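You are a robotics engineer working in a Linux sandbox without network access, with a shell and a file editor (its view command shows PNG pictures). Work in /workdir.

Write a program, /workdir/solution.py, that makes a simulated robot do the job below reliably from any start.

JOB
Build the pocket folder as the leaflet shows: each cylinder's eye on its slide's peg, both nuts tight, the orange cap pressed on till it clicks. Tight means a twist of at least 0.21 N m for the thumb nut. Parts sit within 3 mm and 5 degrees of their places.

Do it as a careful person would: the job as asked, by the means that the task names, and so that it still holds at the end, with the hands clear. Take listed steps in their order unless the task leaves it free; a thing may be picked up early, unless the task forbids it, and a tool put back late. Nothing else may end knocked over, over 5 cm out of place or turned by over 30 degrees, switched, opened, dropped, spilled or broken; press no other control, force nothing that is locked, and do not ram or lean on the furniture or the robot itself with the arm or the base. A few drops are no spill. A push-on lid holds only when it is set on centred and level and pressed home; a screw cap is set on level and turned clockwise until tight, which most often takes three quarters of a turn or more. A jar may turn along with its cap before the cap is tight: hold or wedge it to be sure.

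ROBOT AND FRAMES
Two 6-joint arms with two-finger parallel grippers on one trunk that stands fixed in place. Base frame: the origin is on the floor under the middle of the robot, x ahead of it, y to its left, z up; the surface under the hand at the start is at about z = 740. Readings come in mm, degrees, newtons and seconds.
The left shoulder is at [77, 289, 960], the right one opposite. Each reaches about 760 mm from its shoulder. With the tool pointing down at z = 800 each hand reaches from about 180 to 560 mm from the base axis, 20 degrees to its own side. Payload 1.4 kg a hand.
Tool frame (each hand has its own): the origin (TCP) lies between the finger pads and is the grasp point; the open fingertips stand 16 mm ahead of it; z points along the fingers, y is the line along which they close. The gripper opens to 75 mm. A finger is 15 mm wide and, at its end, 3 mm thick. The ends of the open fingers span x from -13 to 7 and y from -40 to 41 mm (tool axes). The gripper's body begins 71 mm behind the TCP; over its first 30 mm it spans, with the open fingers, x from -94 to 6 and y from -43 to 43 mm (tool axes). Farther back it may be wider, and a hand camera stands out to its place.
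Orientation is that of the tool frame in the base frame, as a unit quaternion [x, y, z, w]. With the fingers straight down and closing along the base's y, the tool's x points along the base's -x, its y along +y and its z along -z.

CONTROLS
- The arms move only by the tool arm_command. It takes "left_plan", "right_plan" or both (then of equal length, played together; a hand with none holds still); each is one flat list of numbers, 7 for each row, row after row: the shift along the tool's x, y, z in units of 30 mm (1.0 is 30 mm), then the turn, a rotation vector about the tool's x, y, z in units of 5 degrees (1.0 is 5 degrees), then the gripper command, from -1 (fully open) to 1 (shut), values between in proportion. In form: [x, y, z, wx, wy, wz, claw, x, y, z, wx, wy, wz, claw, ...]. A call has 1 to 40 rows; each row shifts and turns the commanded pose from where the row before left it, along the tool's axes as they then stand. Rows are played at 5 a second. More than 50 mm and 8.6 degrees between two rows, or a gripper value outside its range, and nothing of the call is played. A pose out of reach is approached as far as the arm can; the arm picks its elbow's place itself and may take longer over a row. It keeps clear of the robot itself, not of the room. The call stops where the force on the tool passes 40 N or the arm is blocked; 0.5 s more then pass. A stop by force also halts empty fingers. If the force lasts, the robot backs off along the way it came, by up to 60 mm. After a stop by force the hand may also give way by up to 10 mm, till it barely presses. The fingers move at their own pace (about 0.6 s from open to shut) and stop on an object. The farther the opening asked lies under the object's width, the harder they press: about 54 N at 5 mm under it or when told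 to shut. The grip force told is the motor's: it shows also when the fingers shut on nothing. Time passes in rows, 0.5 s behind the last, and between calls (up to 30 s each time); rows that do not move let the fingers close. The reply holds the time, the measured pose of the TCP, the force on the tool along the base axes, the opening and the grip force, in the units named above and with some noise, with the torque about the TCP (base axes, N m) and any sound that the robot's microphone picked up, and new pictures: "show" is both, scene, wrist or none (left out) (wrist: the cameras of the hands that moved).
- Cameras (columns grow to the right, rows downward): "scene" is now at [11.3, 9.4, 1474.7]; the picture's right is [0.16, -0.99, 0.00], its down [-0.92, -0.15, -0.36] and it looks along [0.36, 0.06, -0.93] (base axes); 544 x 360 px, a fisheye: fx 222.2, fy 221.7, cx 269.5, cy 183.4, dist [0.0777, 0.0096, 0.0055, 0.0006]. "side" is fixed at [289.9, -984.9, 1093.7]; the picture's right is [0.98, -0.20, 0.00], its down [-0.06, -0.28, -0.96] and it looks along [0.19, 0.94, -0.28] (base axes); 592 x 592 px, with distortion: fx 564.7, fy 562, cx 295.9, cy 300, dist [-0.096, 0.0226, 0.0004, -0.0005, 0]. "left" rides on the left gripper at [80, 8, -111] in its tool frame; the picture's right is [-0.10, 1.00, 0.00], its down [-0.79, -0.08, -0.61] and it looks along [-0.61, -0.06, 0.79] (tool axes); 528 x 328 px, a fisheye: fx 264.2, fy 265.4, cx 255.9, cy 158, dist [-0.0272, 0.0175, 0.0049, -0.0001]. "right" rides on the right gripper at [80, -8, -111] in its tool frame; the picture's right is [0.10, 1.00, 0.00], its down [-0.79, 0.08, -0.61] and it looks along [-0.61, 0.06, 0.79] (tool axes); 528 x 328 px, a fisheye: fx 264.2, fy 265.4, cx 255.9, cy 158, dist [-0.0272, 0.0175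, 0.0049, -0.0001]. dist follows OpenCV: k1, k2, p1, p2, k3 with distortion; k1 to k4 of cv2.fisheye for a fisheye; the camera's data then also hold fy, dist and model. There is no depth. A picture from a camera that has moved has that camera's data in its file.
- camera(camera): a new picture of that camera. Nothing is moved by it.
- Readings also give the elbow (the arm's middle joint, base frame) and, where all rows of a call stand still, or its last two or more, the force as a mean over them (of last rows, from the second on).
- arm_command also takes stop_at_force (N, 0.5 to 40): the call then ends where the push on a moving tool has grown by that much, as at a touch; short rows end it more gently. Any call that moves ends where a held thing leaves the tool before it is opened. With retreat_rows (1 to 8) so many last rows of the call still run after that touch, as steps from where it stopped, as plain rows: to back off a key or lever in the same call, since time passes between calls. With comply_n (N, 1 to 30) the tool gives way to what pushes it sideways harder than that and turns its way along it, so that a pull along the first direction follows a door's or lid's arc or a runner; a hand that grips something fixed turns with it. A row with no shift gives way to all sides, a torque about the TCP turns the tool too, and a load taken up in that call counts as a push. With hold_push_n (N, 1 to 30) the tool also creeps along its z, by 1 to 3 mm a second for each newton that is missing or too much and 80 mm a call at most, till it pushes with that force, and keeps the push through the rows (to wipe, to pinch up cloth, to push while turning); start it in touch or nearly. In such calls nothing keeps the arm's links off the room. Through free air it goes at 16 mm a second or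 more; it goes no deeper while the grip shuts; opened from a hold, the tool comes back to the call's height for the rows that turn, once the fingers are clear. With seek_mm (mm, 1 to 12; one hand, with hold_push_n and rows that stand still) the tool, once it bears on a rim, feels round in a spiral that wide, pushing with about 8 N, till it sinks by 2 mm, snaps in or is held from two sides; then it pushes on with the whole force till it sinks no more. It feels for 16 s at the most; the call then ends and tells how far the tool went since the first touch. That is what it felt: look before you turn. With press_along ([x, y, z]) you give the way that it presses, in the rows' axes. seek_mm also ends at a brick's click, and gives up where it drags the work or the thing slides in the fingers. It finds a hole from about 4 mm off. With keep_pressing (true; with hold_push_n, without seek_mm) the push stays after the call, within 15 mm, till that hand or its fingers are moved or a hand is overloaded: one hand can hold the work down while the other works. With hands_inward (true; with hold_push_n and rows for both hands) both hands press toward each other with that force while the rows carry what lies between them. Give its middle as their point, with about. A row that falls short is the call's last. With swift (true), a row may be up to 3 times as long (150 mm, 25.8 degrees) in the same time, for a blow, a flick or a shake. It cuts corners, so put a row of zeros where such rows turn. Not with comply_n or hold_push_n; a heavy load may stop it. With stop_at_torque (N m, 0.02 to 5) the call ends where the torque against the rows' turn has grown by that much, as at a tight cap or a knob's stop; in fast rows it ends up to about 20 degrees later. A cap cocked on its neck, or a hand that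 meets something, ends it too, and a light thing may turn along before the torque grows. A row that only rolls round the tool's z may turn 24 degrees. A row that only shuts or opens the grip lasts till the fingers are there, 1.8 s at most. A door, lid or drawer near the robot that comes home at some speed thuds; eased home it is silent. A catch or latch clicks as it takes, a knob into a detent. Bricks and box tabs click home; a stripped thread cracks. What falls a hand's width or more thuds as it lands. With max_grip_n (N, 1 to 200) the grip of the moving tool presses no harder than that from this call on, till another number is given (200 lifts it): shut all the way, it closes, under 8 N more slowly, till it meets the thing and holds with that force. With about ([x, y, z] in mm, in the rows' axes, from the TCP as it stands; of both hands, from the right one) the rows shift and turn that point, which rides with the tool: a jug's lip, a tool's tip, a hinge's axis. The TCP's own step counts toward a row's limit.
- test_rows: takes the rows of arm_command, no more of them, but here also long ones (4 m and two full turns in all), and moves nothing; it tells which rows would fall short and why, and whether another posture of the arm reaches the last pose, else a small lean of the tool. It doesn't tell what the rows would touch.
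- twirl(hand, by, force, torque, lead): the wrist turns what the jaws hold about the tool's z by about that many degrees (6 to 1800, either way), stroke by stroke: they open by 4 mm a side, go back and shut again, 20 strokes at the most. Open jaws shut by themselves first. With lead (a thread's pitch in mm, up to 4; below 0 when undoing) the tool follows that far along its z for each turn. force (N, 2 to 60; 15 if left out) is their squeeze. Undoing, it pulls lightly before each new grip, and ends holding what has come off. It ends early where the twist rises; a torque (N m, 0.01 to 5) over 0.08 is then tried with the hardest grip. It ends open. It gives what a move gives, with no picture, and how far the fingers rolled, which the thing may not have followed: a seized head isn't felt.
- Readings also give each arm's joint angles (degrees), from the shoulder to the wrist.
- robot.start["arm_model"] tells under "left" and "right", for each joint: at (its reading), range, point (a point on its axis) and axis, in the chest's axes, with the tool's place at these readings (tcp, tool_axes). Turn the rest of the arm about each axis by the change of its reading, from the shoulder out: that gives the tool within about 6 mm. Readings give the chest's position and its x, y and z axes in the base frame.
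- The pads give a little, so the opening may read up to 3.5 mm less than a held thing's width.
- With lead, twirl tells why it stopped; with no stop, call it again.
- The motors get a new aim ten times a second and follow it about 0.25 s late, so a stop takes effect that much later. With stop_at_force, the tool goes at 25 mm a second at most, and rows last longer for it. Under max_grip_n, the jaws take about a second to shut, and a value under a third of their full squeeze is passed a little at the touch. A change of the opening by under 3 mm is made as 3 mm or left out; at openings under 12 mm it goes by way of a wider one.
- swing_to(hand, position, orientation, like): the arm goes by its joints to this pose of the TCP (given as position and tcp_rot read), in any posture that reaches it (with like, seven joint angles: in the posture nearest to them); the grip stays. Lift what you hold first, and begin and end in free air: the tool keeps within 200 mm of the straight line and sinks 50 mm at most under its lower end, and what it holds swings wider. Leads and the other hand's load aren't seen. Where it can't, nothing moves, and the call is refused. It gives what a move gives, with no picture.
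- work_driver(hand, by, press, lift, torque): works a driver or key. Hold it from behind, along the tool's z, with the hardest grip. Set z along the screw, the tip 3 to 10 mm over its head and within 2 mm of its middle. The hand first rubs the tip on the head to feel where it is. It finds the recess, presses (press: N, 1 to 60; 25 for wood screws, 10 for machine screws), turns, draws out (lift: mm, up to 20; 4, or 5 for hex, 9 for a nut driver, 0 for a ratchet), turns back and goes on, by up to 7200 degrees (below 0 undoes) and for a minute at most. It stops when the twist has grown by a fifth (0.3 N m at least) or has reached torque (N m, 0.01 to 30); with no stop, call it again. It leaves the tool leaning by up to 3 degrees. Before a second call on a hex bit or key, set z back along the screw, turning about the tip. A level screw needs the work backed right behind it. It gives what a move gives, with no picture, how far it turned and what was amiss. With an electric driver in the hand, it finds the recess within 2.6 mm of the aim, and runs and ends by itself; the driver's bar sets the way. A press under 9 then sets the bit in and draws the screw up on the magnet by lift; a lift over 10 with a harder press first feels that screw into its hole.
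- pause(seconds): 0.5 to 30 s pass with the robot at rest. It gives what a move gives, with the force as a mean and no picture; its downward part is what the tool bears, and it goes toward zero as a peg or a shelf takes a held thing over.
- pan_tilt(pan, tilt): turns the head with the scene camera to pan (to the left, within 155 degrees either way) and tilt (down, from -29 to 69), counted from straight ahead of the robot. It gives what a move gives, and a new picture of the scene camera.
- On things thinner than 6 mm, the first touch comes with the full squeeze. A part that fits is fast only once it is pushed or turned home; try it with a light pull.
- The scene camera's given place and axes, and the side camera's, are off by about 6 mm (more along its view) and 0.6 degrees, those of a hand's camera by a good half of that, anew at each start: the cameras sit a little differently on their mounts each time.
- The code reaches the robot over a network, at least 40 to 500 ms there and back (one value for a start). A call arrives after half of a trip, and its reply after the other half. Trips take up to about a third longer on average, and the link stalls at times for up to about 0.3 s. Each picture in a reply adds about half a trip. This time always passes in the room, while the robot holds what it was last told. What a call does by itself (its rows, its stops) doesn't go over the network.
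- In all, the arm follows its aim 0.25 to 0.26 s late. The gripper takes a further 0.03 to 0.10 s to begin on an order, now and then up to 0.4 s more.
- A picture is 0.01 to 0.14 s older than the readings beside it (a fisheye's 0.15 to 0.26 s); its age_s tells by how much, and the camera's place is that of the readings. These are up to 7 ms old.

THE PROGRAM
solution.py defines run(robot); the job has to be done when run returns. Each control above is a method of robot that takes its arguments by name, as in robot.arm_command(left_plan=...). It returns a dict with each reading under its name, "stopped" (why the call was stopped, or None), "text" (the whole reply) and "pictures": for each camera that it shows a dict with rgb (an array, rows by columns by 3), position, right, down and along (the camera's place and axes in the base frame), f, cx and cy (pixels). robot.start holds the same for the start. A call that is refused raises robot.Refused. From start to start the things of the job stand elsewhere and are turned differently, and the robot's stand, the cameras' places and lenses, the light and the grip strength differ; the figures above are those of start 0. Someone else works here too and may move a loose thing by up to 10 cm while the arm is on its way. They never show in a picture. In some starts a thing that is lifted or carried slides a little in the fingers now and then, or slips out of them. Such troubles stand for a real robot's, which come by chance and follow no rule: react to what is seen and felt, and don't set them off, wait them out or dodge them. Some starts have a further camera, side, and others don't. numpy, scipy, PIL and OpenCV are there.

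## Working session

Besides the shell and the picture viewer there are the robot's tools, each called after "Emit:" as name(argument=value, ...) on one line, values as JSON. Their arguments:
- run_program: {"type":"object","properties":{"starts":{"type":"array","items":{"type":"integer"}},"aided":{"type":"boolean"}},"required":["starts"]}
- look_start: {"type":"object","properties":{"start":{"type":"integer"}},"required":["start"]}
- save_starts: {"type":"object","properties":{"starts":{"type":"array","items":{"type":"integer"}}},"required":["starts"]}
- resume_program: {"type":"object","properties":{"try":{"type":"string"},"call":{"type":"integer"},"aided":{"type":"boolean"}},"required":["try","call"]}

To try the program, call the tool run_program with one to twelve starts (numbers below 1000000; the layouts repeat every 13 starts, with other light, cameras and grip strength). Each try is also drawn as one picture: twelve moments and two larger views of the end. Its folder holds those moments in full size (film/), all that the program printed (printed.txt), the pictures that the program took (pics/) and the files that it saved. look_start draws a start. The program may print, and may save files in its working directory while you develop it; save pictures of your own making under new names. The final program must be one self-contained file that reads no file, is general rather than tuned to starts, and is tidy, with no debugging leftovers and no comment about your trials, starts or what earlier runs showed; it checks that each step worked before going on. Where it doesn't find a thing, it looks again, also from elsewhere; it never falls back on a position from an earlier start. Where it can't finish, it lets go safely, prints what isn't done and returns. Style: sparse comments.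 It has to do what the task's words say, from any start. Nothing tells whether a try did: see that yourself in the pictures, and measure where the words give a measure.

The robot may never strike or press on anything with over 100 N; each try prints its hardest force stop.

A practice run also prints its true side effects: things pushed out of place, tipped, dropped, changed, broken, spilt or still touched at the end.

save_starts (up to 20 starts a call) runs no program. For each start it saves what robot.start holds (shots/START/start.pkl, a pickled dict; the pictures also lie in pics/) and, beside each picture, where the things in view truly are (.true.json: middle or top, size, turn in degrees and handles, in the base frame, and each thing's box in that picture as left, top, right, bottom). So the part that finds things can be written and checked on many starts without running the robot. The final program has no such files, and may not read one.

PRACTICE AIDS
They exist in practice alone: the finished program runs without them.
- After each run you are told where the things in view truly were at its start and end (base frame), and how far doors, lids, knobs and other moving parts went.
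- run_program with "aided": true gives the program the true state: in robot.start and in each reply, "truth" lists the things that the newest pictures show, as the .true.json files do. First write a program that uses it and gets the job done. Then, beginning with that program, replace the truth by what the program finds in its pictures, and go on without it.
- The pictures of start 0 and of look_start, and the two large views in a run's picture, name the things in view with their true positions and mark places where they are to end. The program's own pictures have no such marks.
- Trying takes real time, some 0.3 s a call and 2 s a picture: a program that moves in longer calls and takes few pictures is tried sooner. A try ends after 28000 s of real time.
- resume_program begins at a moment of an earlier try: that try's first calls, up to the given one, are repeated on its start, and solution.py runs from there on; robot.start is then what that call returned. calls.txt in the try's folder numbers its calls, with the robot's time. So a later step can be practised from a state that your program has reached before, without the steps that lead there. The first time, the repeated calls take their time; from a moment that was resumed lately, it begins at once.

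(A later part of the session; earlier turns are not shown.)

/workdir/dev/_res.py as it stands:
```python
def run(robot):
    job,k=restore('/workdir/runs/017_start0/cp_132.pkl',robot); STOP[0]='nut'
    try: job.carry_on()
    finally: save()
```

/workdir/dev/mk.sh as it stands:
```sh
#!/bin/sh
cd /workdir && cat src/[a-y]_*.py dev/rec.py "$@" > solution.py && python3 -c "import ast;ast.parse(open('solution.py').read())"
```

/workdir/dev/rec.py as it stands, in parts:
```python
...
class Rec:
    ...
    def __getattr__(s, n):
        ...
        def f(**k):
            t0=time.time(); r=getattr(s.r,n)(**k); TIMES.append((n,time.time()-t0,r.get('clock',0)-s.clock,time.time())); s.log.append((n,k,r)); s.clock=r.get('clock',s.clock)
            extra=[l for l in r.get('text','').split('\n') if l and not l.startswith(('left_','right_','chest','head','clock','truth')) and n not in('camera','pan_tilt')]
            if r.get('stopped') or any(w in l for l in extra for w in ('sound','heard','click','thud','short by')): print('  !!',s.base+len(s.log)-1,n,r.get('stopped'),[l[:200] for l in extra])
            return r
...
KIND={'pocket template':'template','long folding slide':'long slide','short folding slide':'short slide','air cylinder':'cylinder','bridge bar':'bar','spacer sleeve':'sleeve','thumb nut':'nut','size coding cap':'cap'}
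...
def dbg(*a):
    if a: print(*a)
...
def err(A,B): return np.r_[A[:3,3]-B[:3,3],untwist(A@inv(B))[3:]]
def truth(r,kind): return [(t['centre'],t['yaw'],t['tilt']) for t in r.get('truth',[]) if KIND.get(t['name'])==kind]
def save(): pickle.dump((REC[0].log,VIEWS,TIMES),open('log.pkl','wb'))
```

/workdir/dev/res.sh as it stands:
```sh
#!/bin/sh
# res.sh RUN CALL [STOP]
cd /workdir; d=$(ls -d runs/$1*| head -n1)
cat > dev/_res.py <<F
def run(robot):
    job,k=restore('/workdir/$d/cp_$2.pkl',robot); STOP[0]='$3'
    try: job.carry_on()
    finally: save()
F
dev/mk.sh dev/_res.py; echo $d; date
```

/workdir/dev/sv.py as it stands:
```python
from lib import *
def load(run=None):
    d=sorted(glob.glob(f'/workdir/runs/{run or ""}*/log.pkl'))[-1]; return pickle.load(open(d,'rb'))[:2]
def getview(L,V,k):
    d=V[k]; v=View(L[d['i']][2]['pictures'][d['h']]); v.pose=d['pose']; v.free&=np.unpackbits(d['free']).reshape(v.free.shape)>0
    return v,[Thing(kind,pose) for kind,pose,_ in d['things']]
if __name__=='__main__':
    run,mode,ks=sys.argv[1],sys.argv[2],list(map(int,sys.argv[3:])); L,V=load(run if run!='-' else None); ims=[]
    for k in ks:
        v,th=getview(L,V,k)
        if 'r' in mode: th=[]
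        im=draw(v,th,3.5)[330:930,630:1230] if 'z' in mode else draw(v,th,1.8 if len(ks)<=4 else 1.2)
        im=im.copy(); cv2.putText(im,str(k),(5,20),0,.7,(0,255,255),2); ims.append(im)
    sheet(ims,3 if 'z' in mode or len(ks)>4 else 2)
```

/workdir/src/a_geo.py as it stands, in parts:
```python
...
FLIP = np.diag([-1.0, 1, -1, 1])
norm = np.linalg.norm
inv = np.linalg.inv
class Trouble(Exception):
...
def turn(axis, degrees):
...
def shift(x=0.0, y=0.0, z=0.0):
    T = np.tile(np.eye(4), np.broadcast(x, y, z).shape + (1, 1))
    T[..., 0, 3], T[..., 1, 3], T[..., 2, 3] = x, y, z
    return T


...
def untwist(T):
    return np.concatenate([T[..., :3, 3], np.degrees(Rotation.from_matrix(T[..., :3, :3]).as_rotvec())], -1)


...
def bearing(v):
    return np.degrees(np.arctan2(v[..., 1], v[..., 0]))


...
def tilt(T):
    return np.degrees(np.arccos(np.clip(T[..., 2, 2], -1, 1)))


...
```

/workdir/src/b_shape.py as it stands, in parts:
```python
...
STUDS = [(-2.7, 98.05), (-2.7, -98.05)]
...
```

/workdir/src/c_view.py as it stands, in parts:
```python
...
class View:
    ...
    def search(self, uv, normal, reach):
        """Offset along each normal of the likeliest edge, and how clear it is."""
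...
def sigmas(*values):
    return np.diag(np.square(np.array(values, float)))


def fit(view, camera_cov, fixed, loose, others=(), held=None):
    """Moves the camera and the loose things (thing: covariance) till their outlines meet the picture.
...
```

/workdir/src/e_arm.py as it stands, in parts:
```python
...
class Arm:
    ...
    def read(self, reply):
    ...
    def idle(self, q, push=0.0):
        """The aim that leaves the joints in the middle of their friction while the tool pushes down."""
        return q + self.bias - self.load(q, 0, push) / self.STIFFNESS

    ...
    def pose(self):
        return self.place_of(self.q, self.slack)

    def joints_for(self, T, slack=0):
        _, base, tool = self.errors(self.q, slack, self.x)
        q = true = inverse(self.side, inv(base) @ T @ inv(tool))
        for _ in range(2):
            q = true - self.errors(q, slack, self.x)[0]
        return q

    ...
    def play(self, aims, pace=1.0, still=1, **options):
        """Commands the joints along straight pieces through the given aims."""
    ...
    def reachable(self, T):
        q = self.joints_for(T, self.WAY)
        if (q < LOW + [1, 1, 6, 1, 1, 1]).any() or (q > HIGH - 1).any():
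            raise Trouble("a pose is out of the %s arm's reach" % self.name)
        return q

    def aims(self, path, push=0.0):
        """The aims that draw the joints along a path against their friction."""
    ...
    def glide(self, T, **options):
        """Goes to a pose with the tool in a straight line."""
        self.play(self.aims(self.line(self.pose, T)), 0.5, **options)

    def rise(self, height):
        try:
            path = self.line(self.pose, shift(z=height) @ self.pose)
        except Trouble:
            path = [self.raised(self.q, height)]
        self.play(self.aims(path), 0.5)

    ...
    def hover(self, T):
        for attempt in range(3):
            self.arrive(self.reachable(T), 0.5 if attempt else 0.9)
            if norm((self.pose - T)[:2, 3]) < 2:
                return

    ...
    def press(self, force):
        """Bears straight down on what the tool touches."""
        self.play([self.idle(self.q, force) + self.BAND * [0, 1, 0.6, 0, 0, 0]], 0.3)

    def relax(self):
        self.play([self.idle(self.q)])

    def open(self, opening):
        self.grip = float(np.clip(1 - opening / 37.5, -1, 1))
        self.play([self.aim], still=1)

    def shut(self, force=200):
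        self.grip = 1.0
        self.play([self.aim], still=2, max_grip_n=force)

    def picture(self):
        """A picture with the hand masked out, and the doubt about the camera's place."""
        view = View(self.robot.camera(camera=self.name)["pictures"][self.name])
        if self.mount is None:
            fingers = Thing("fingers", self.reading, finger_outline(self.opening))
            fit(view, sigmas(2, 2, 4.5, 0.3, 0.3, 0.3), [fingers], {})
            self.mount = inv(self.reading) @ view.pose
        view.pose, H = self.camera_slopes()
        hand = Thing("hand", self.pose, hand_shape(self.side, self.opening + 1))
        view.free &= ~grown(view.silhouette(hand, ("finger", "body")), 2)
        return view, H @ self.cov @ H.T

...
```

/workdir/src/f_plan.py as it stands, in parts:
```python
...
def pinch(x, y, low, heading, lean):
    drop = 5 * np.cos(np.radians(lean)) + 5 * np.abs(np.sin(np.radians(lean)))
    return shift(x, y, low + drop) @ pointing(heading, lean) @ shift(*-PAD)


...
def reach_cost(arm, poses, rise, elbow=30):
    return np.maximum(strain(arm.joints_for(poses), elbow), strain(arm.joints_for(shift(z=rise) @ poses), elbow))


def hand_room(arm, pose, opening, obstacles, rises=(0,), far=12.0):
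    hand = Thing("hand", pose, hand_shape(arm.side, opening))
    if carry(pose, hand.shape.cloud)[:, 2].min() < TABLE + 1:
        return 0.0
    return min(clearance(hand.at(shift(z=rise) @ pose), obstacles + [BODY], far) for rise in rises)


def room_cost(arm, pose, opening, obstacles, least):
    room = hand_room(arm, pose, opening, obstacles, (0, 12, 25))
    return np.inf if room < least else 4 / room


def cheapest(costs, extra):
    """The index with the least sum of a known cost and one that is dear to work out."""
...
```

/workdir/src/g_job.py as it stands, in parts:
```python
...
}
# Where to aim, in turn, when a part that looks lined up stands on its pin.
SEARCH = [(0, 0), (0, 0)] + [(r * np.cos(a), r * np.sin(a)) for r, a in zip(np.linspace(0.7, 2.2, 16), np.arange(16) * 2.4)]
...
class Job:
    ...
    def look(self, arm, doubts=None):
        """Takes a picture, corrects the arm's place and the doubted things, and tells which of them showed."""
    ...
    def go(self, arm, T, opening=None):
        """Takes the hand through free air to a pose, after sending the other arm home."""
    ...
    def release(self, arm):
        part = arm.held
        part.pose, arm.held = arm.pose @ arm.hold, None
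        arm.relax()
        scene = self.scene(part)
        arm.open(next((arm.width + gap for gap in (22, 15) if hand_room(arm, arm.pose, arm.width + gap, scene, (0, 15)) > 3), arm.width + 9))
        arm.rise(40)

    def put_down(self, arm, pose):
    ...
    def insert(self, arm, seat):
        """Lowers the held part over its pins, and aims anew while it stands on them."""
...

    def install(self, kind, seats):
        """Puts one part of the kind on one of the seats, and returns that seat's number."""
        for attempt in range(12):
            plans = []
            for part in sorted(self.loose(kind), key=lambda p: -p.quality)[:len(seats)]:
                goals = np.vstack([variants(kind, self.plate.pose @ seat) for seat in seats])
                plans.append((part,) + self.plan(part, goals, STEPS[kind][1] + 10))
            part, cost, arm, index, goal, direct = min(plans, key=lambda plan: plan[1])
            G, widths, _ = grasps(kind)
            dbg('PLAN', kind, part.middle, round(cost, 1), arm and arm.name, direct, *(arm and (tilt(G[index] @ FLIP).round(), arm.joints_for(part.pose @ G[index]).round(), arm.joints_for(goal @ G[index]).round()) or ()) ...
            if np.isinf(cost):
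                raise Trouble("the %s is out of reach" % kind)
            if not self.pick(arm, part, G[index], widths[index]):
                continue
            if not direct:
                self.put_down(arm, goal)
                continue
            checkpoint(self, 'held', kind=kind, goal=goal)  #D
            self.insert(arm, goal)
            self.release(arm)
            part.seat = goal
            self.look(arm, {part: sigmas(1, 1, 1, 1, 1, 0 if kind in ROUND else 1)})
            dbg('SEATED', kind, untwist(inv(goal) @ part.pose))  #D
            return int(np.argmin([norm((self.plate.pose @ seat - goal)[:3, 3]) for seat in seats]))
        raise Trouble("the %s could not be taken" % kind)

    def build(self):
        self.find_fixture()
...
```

View /workdir/runs/020_start0/film.png

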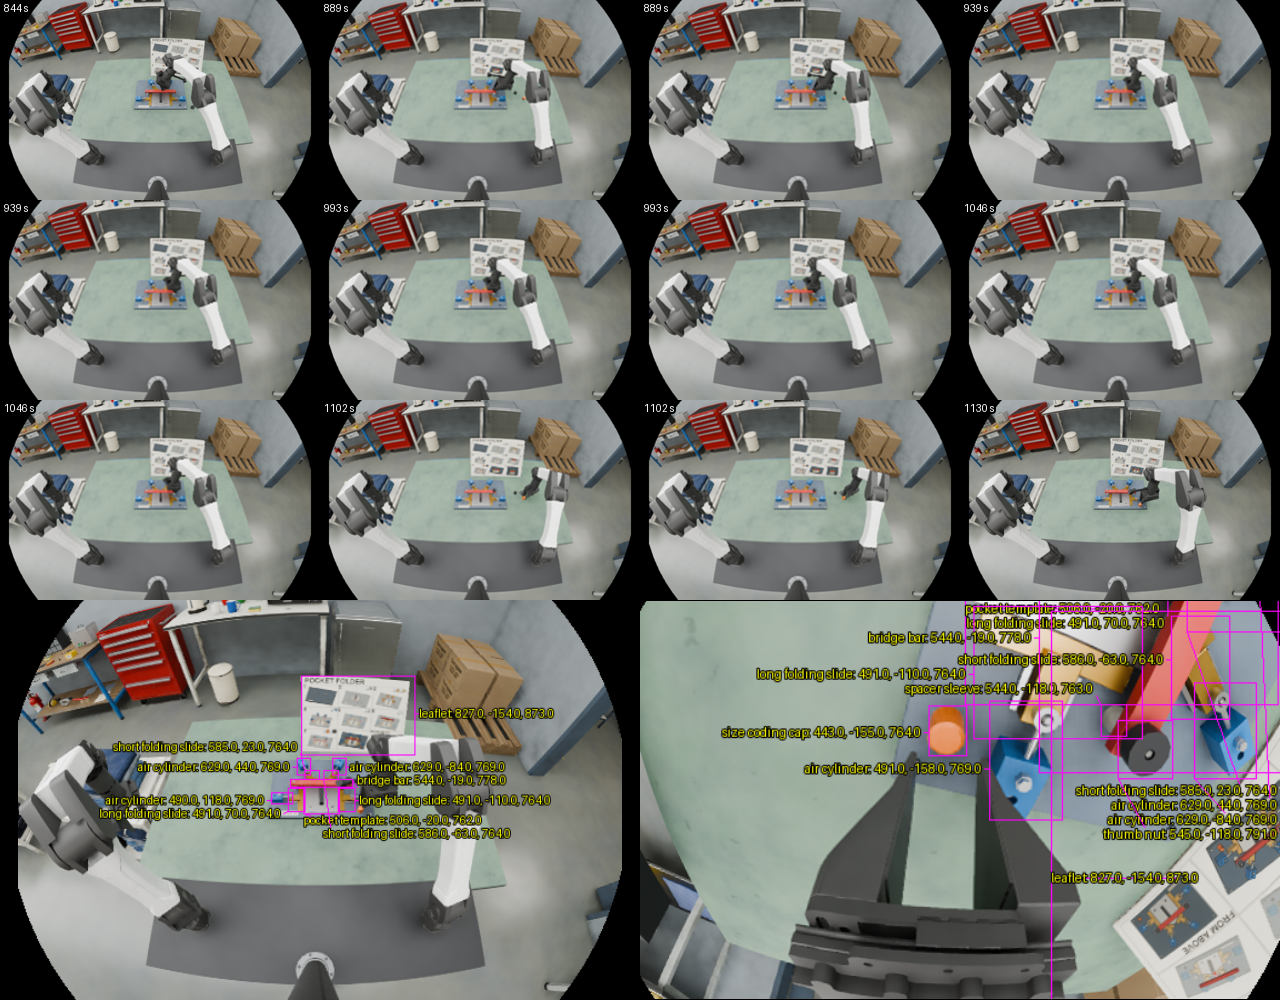

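```bash
cd /workdir && cat > dev/n3.py <<'E'
from sv import *
L,V=load('020')
for k in range(9,24):
    v,th=getview(L,V,k); plate=th[0]; nut=[t for t in th if t.kind=='nut' and t.pose[2,3]>770][0]
    out=[]
    for z0 in (0.5,3.5,7):
      for d in ((0,0,2.5),(0.4,0.4,2.5)):
        v,_=getview(L,V,k)
        nut.pose=plate.pose@shift(*STUDS[1],30.8+z0)
        c,s=fit(v,sigmas(.3,.3,.3,.05,.05,.05),[plate],{nut:sigmas(*d,0,0,0)},th)
        out.append('%.1f(%.2f)'%(nut.pose[2,3]-782.8,s[nut][0]))
    print(k,*out,[t['centre'][2] for t in L[V[k]['i']][2]['truth'] if 'nut' in t['name']][:1])
E
python3 dev/n3.py; python3 dev/sv.py 020 z 10 16 23 28 29 30
```

```text
9 7.3(0.82) 7.1(0.83) 7.3(0.82) 7.1(0.83) 7.3(0.82) 7.2(0.83) [797.0]
10 7.2(0.81) 7.2(0.80) 7.2(0.81) 7.2(0.81) 7.2(0.81) 7.3(0.80) [797.0]
11 6.3(0.56) 6.3(0.52) 6.3(0.56) 6.3(0.52) 6.3(0.56) 6.4(0.52) [796.0]
12 6.7(0.81) 6.5(0.81) 6.7(0.81) 6.5(0.81) 6.7(0.81) 6.6(0.81) [796.0]
13 6.3(0.79) 6.2(0.80) 6.3(0.79) 6.2(0.80) 6.3(0.79) 6.3(0.80) [796.0]
14 5.8(0.74) 5.8(0.74) 5.8(0.74) 5.8(0.74) 5.8(0.74) 5.9(0.74) [795.0]
15 5.2(0.77) 5.1(0.77) 5.3(0.77) 5.1(0.77) 5.3(0.77) 5.2(0.77) [795.0]
16 4.8(0.79) 4.6(0.79) 4.8(0.79) 4.7(0.79) 4.8(0.79) 4.7(0.79) [794.0]
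17 4.3(0.77) 4.2(0.79) 4.3(0.77) 4.2(0.81) 4.3(0.77) 4.3(0.77) [794.0]
18 3.9(0.77) 3.8(0.76) 3.9(0.77) 3.9(0.75) 3.9(0.77) 3.9(0.76) [793.0]
19 3.3(0.79) 3.4(0.77) 3.3(0.80) 3.4(0.77) 3.3(0.80) 3.5(0.77) [793.0]
20 2.8(0.87) 2.8(0.87) 2.8(0.87) 2.8(0.87) 2.8(0.87) 2.9(0.87) [792.0]
21 2.2(0.87) 2.3(0.87) 2.2(0.87) 2.4(0.87) 2.2(0.87) 2.4(0.87) [792.0]
22 1.9(0.84) 1.9(0.85) 1.9(0.84) 1.9(0.85) 1.9(0.84) 2.0(0.85) [792.0]
23 1.4(0.88) 1.5(0.88) 1.4(0.88) 1.5(0.88) 1.5(0.88) 1.6(0.85) [791.0]
```

View /workdir/v/a.png

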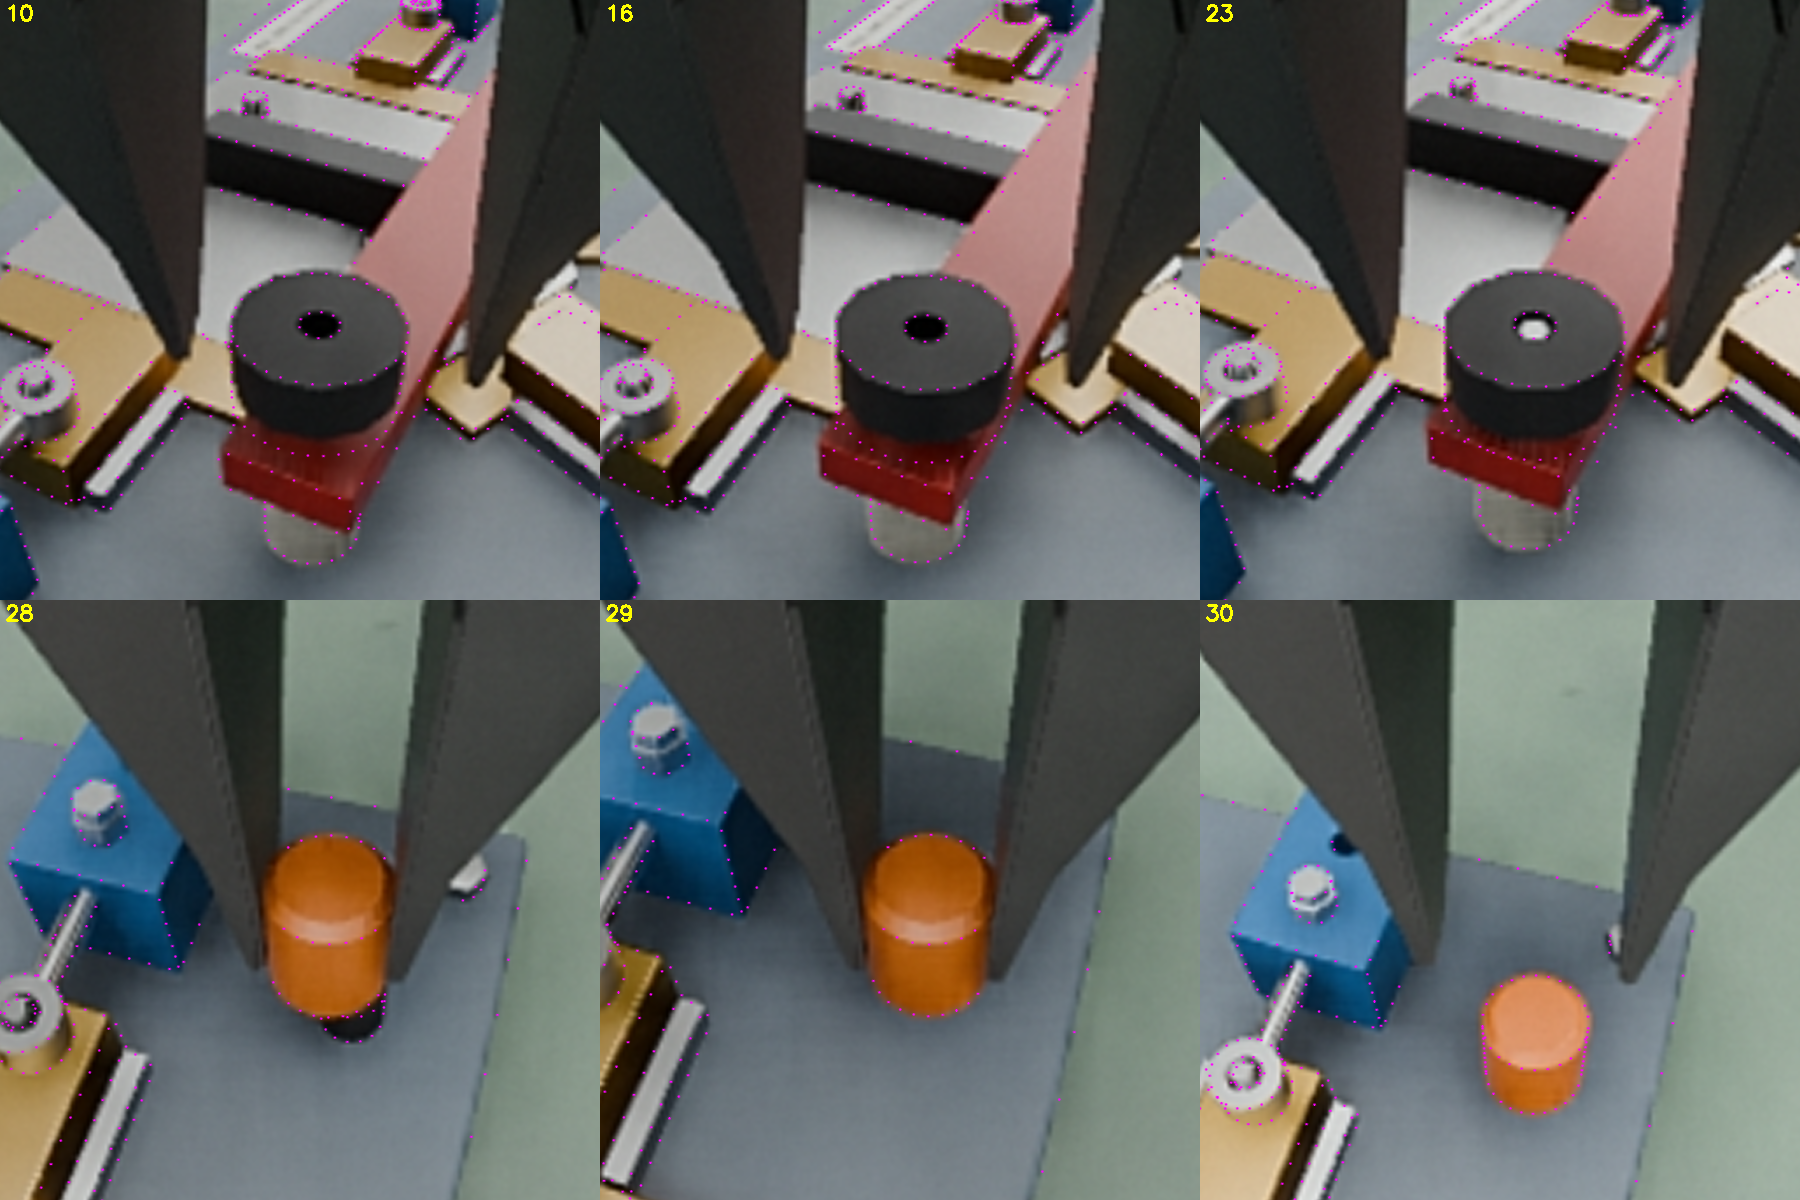

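```bash
cd /workdir && python3 - <<'E'
p='src/g_job.py'; s=open(p).read()
s=s.replace('''    def install(self, kind, seats):''','''    def snap_on(self, arm):
        """Presses the held cap home; tells whether it clicked."""
        clicked = False
        for force in range(9, 34, 4):
            arm.press(force)
            dbg(' press', force, arm.reply[arm.name + '_contact_force'])  #D
            clicked = bool(re.search(r"heard:.*(snap|click)", arm.reply["text"]))
            if clicked:
                break
        for share in 0.5, 0.1:
            arm.press(force * share)
        return clicked

    # ------------------------------------------------------------ nuts

    def plan_stroke(self, nut):
        """The arm and the tool poses, in the nut's frame, of a long and easy clockwise stroke."""
        options = []
        for arm in self.arms:
            out = bearing(nut.middle - [60, 300 * arm.side, 0]) - bearing(nut.pose[:3, 0])
            for lean in range(15, 46, 5):
                for half in range(32, 89, 8):
                    stroke = pinch(0, 0, 4.5, out + np.arange(half, -half - 1, -8), lean)
                    options.append((arm, stroke, 320 / half + (lean / 20) ** 2 + reach_cost(arm, nut.pose @ stroke, 0, 36).max() / 2))

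        def room(i):
            return max(room_cost(options[i][0], T, NUT_OPENING, self.scene(nut), 1) for T in nut.pose @ options[i][1][::2]) / 4

        _, best = cheapest(np.array([cost for *_, cost in options]), room)
        if not best:
            raise Trouble("a nut cannot be turned where it is")
        dbg('STROKE', options[best[0]][0].name, len(options[best[0]][1]) * 8 - 8, tilt(options[best[0]][1][0] @ FLIP))  #D
        return options[best[0]][:2]

    def nut_height(self, arm, nut):
        self.look(arm, {nut: sigmas(0, 0, 2, 0, 0, 0)})
        return (nut.pose - nut.seat)[2, 3]

    def straddle(self, arm, nut, grasp):
        self.go(arm, shift(z=30) @ nut.pose @ grasp, NUT_OPENING)
        for attempt in range(3):
            self.nut_height(arm, nut)
            arm.hover(shift(z=18) @ nut.pose @ grasp)
            arm.glide(nut.pose @ grasp)
            self.nut_height(arm, nut)
            dbg(' straddle', untwist(inv(nut.pose @ grasp) @ arm.pose))  #D
            if norm((arm.pose - nut.pose @ grasp)[:3, 3]) < 3.5:
                return
            arm.rise(20)
        raise Trouble("the fingers would not settle round a nut")

    def run_down(self, arm, nut, stroke):
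        """Turns the nut with a light grip, stroke by stroke, till it resists."""
        trim, heights = np.zeros(6), []
        while len(heights) < 8 or heights[-1] < heights[-8] - 0.5:
            path = arm.reachable(nut.pose @ stroke)
            arm.grip = 1.0
            try:
                arm.play([arm.aim] + arm.aims(path[1:], 2), 1.4, max_grip_n=20, stop_at_torque=0.2)
            except Trouble:
                dbg(' stopped', arm.reply[arm.name + '_ft_torque'], truth(arm.reply, 'nut'))  #D
                return
            dbg(' turned', arm.reply[arm.name + '_ft_torque'], arm.opening, untwist(inv(nut.pose @ stroke[-1]) @ arm.pose).round(1), truth(arm.reply, 'nut'))  #D
            if not heights:
                self.look(arm)
            arm.grip = 1 - NUT_OPENING / 37.5
            back = np.array(arm.aims(path[-2::-1])) + trim * np.linspace(0, 1, len(path) - 1)[:, None]
            arm.play([arm.aim] + list(back), 1.4)
            trim += 0.6 * np.clip(path[0] - arm.q, -1, 1)
            heights.append(self.nut_height(arm, nut))
            dbg(' back', round(heights[-1], 1), untwist(inv(nut.pose @ stroke[0]) @ arm.pose).round(1))  #D
            if norm((arm.pose - nut.pose @ stroke[0])[:3, 3]) > 5.5:
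                arm.rise(20)
                self.straddle(arm, nut, stroke[0])

    def twist_tight(self, arm, nut):
        """Turns the nut on in small steps with a firm grip; tells whether it bore the twist wanted."""
        arm.relax()
        arm.shut(45)
        start = arm.pose
        for step in range(1, 30):
            arm.play([arm.idle(arm.joints_for(nut.pose @ turn(2, -1.0 * step) @ inv(nut.pose) @ start, arm.slack))], still=2)
            dbg(' twist', step, arm.reply[arm.name + '_ft_torque'], arm.reply[arm.name + '_contact_force'], (arm.aim - arm.q).round(1), untwist(inv(start) @ arm.pose).round(1), truth(arm.reply, 'nut'))  #D
            if arm.reply[arm.name + "_ft_torque"][2] > TWIST[0]:
                return abs(arm.opening - 26.5) < 3
        return False

    def tighten(self, nut):
        nut.pose = shift(z=np.clip((nut.pose - nut.seat)[2, 3], 0, 9)) @ nut.seat
        arm, stroke = self.plan_stroke(nut)
        for attempt in range(4):
            self.straddle(arm, nut, stroke[0])
            self.run_down(arm, nut, stroke)
            arm.let_go(NUT_OPENING)
            self.straddle(arm, nut, stroke[len(stroke) // 2 - 2])
            tight = self.twist_tight(arm, nut)
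            arm.let_go(NUT_OPENING)
            if tight and self.nut_height(arm, nut) < 2.5:
                return
        raise Trouble("a nut would not come tight")

    # ------------------------------------------------------------ the steps

    def install(self, kind, seats):''')
s=s.replace('''            self.insert(arm, goal)
            self.release(arm)
''','''            self.insert(arm, goal)
            if kind == "cap":
                dbg('CLICK', self.snap_on(arm))
            self.release(arm)
''')
s=s.replace('''            dbg('SEATED', kind, untwist(inv(goal) @ part.pose))  #D
''','''            dbg('SEATED', kind, untwist(inv(goal) @ part.pose))  #D
            if kind == "nut":
                self.tighten(part)
                TWIST[0] = 0.55
''')
s=s.replace('''        part.pose, arm.held = arm.pose @ arm.hold, None
        arm.relax()
        scene = self.scene(part)
        arm.open(next((arm.width + gap for gap in (22, 15) if hand_room(arm, arm.pose, arm.width + gap, scene, (0, 15)) > 3), arm.width + 9))
        arm.rise(40)
''','''        part.pose, arm.held = arm.pose @ arm.hold, None
        scene = self.scene(part)
        arm.let_go(next((arm.width + gap for gap in (22, 15) if hand_room(arm, arm.pose, arm.width + gap, scene, (0, 15)) > 3), arm.width + 9))
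''')
s=s.replace('''# Where to aim, in turn''','''NUT_OPENING = 44
TWIST = [2.5]
# Where to aim, in turn''')
open(p,'w').write(s)
p='src/e_arm.py'; s=open(p).read()
s=s.replace('''    def picture(self):''','''    def let_go(self, opening):
        self.relax()
        self.open(opening)
        self.rise(40)

    def picture(self):''')
open(p,'w').write(s)
p='dev/rec.py'; s=open(p).read()
s=s.replace("if KIND.get(t['name'])==kind]","if KIND.get(t['name'])==kind and (kind!='nut' or t['centre'][2]>760)]").replace("s.clock=r.get('clock',s.clock)","s.clock=r.get('clock',s.clock)")
s=s.replace("[l[:200] for l in extra])","[l[:120] for l in extra if 'joints allow' not in l and not l.startswith('stopped')])")
open(p,'w').write(s)
E
dev/res.sh 018 490 none
```

```text
runs/018_start0
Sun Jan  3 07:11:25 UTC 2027
```

Emit:
resume_program(try="018_start0", call=490, aided=true)

```text
start 0: the program crashed; ended at 1399 s after 292 calls; force stops 0; side effects: none; picture: runs/021_start0/film.png
truly, at the start (base frame, mm): pocket template middle [343.0, 268.0, 750.0], turned -33.0 degrees; long folding slide middle [743.0, 339.0, 752.0], turned 6.0 degrees; air cylinder middle [342.0, -87.0, 757.0], turned 45.0 degrees; long folding slide middle [549.0, 427.0, 752.0], turned -39.0 degrees; air cylinder middle [276.0, -184.0, 757.0], turned 155.0 degrees; short folding slide middle [641.0, 251.0, 752.0], turned 156.0 degrees; air cylinder middle [656.0, -282.0, 757.0], turned 174.0 degrees; short folding slide middle [345.0, 63.0, 752.0], turned 153.0 degrees; air cylinder middle [637.0, -361.0, 757.0], turned -17.0 degrees; bridge bar middle [552.0, -477.0, 745.0], turned 8.0 degrees; spacer sleeve middle [621.0, -221.0, 751.0], turned 31.0 degrees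; spacer sleeve middle [412.0, -367.0, 751.0], turned 113.0 degrees; thumb nut middle [430.0, -244.0, 747.0], turned -54.0 degrees; thumb nut middle [555.0, -284.0, 747.0], turned 123.0 degrees; size coding cap middle [505.0, -344.0, 752.0], turned -51.0 degrees
truly, at the end (base frame, mm): pocket template middle [506.0, -20.0, 762.0], turned -90.0 degrees; long folding slide middle [491.0, 70.0, 764.0], turned 90.0 degrees; air cylinder middle [490.0, 118.0, 769.0], turned 90.0 degrees; long folding slide middle [491.0, -110.0, 764.0], turned -90.0 degrees; air cylinder middle [491.0, -158.0, 769.0], turned -90.0 degrees; short folding slide middle [585.0, 23.0, 764.0], turned 26.0 degrees; air cylinder middle [629.0, 44.0, 769.0], turned 26.0 degrees; short folding slide middle [586.0, -63.0, 764.0], turned -25.0 degrees; air cylinder middle [629.0, -84.0, 769.0], turned -26.0 degrees; bridge bar middle [545.0, -19.0, 778.0], turned 90.0 degrees; spacer sleeve middle [545.0, 78.0, 763.0], turned 11.0 degrees; spacer sleeve middle [544.0, -118.0, 763.0], turned 133.0 degrees; thumb nut middle [545.0, -118.0, 791.0], turned -149.0 degrees; thumb nut middle [555.0, -284.0, 747.0], turned 123.0 degrees; size coding cap middle [505.0, -344.0, 752.0], turned -51.0 degrees; leaflet middle [827.0, -154.0, 873.0], turned -91.0 degrees
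1.0], -145.0, 0)]
 twist 18 [0.03, 0.12, 0.5] [-1.4, -2.4, 0.0] [ 0.1 -0.4  0.1 -0.2  0.5  3.4] [-0.7 -0.3 -0.7  3.8  0.  13.9] [([545.0, -118.0, 791.0], -145.0, 0)]
 twist 19 [0.03, -0.03, 0.52] [-2.5, -1.7, -0.6] [ 0.1 -0.5  0.2 -0.2  0.5  3.3] [-0.7 -0.5 -0.7  4.1  0.  15. ] [([545.0, -118.0, 791.0], -145.0, 0)]
 twist 20 [0.05, -0.07, 0.5] [-3.0, -2.1, -0.6] [ 0.1 -0.5  0.2 -0.2  0.5  3.3] [-0.9 -0.6 -0.7  4.3 -0.  16. ] [([545.0, -118.0, 791.0], -146.0, 0)]
 twist 21 [-0.01, 0.0, 0.52] [1.8, -0.1, -1.4] [ 0.1 -0.5  0.2 -0.1  0.6  3.6] [-1.1 -0.4 -0.7  4.5 -0.  16.6] [([545.0, -118.0, 791.0], -146.0, 0)]
 twist 22 [0.04, 0.03, 0.6] [1.8, -1.1, -0.7] [ 0.1 -0.4  0.2 -0.1  0.6  3.6] [-1.2 -0.3 -0.7  4.8 -0.1 17.6] [([545.0, -118.0, 791.0], -146.0, 0)]
 twist 23 [-0.1, -0.03, 0.6] [0.0, 0.1, -1.3] [ 0.  -0.4  0.2 -0.   0.6  3.8] [-1.3 -0.3 -0.7  5.  -0.1 18.3] [([545.0, -118.0, 791.0], -146.0, 0)]
 twist 24 [0.05, -0.04, 0.73] [1.5, -1.2, -0.7] [ 0.1 -0.4  0.2 -0.   0.8  4.3] [-1.4 -0.2 -0.7  5.1 -0.1 18.8] [([545.0, -118.0, 791.0], -147.0, 0)]
 twist 25 [-0.12, 0.06, 0.68] [5.0, 0.6, -0.3] [ 0.2 -0.5  0.2  0.   0.8  4.5] [-1.3 -1.3 -0.8  5.3 -0.1 19.6] [([545.0, -118.0, 791.0], -147.0, 0)]
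 twist 26 [-0.16, -0.03, 0.78] [5.9, 0.7, 0.1] [ 0.1 -0.5  0.2  0.1  0.9  4.8] [-1.5 -1.1 -0.7  5.5 -0.1 20.4] [([545.0, -118.0, 791.0], -148.0, 0)]
 twist 27 [-0.08, 0.08, 0.81] [1.7, -0.2, 0.0] [ 0.1 -0.4  0.1  0.2  0.9  5.1] [-1.6 -0.5 -0.7  5.7 -0.2 20.9] [([545.0, -118.0, 791.0], -148.0, 0)]
 twist 28 [-0.04, 0.09, 0.86] [4.9, 0.9, 0.3] [ 0.1 -0.4  0.1  0.2  1.   5.2] [-1.7 -1.  -0.7  5.9 -0.2 21.9] [([545.0, -118.0, 791.0], -149.0, 0)]
 twist 29 [-0.17, 0.18, 0.86] [9.7, 1.5, 1.0] [ 0.1 -0.4  0.1  0.3  1.   5.5] [-1.8 -1.2 -0.7  6.1 -0.2 22.6] [([545.0, -118.0, 791.0], -149.0, 0)]
Traceback (most recent call last):
  File "solution.py", line 1469, in run
    try: job.carry_on()
         ~~~~~~~~~~~~^^
  File "solution.py", line 1418, in carry_on
    del seats[self.install(kind, seats)]
              ~~~~~~~~~~~~^^^^^^^^^^^^^
  File "solution.py", line 1401, in install
    self.tighten(part)
    ~~~~~~~~~~~~^^^^^^
  File "solution.py", line 1371, in tighten
    raise Trouble("a nut would not come tight")
<run_path>.Trouble: a nut would not come tight
```

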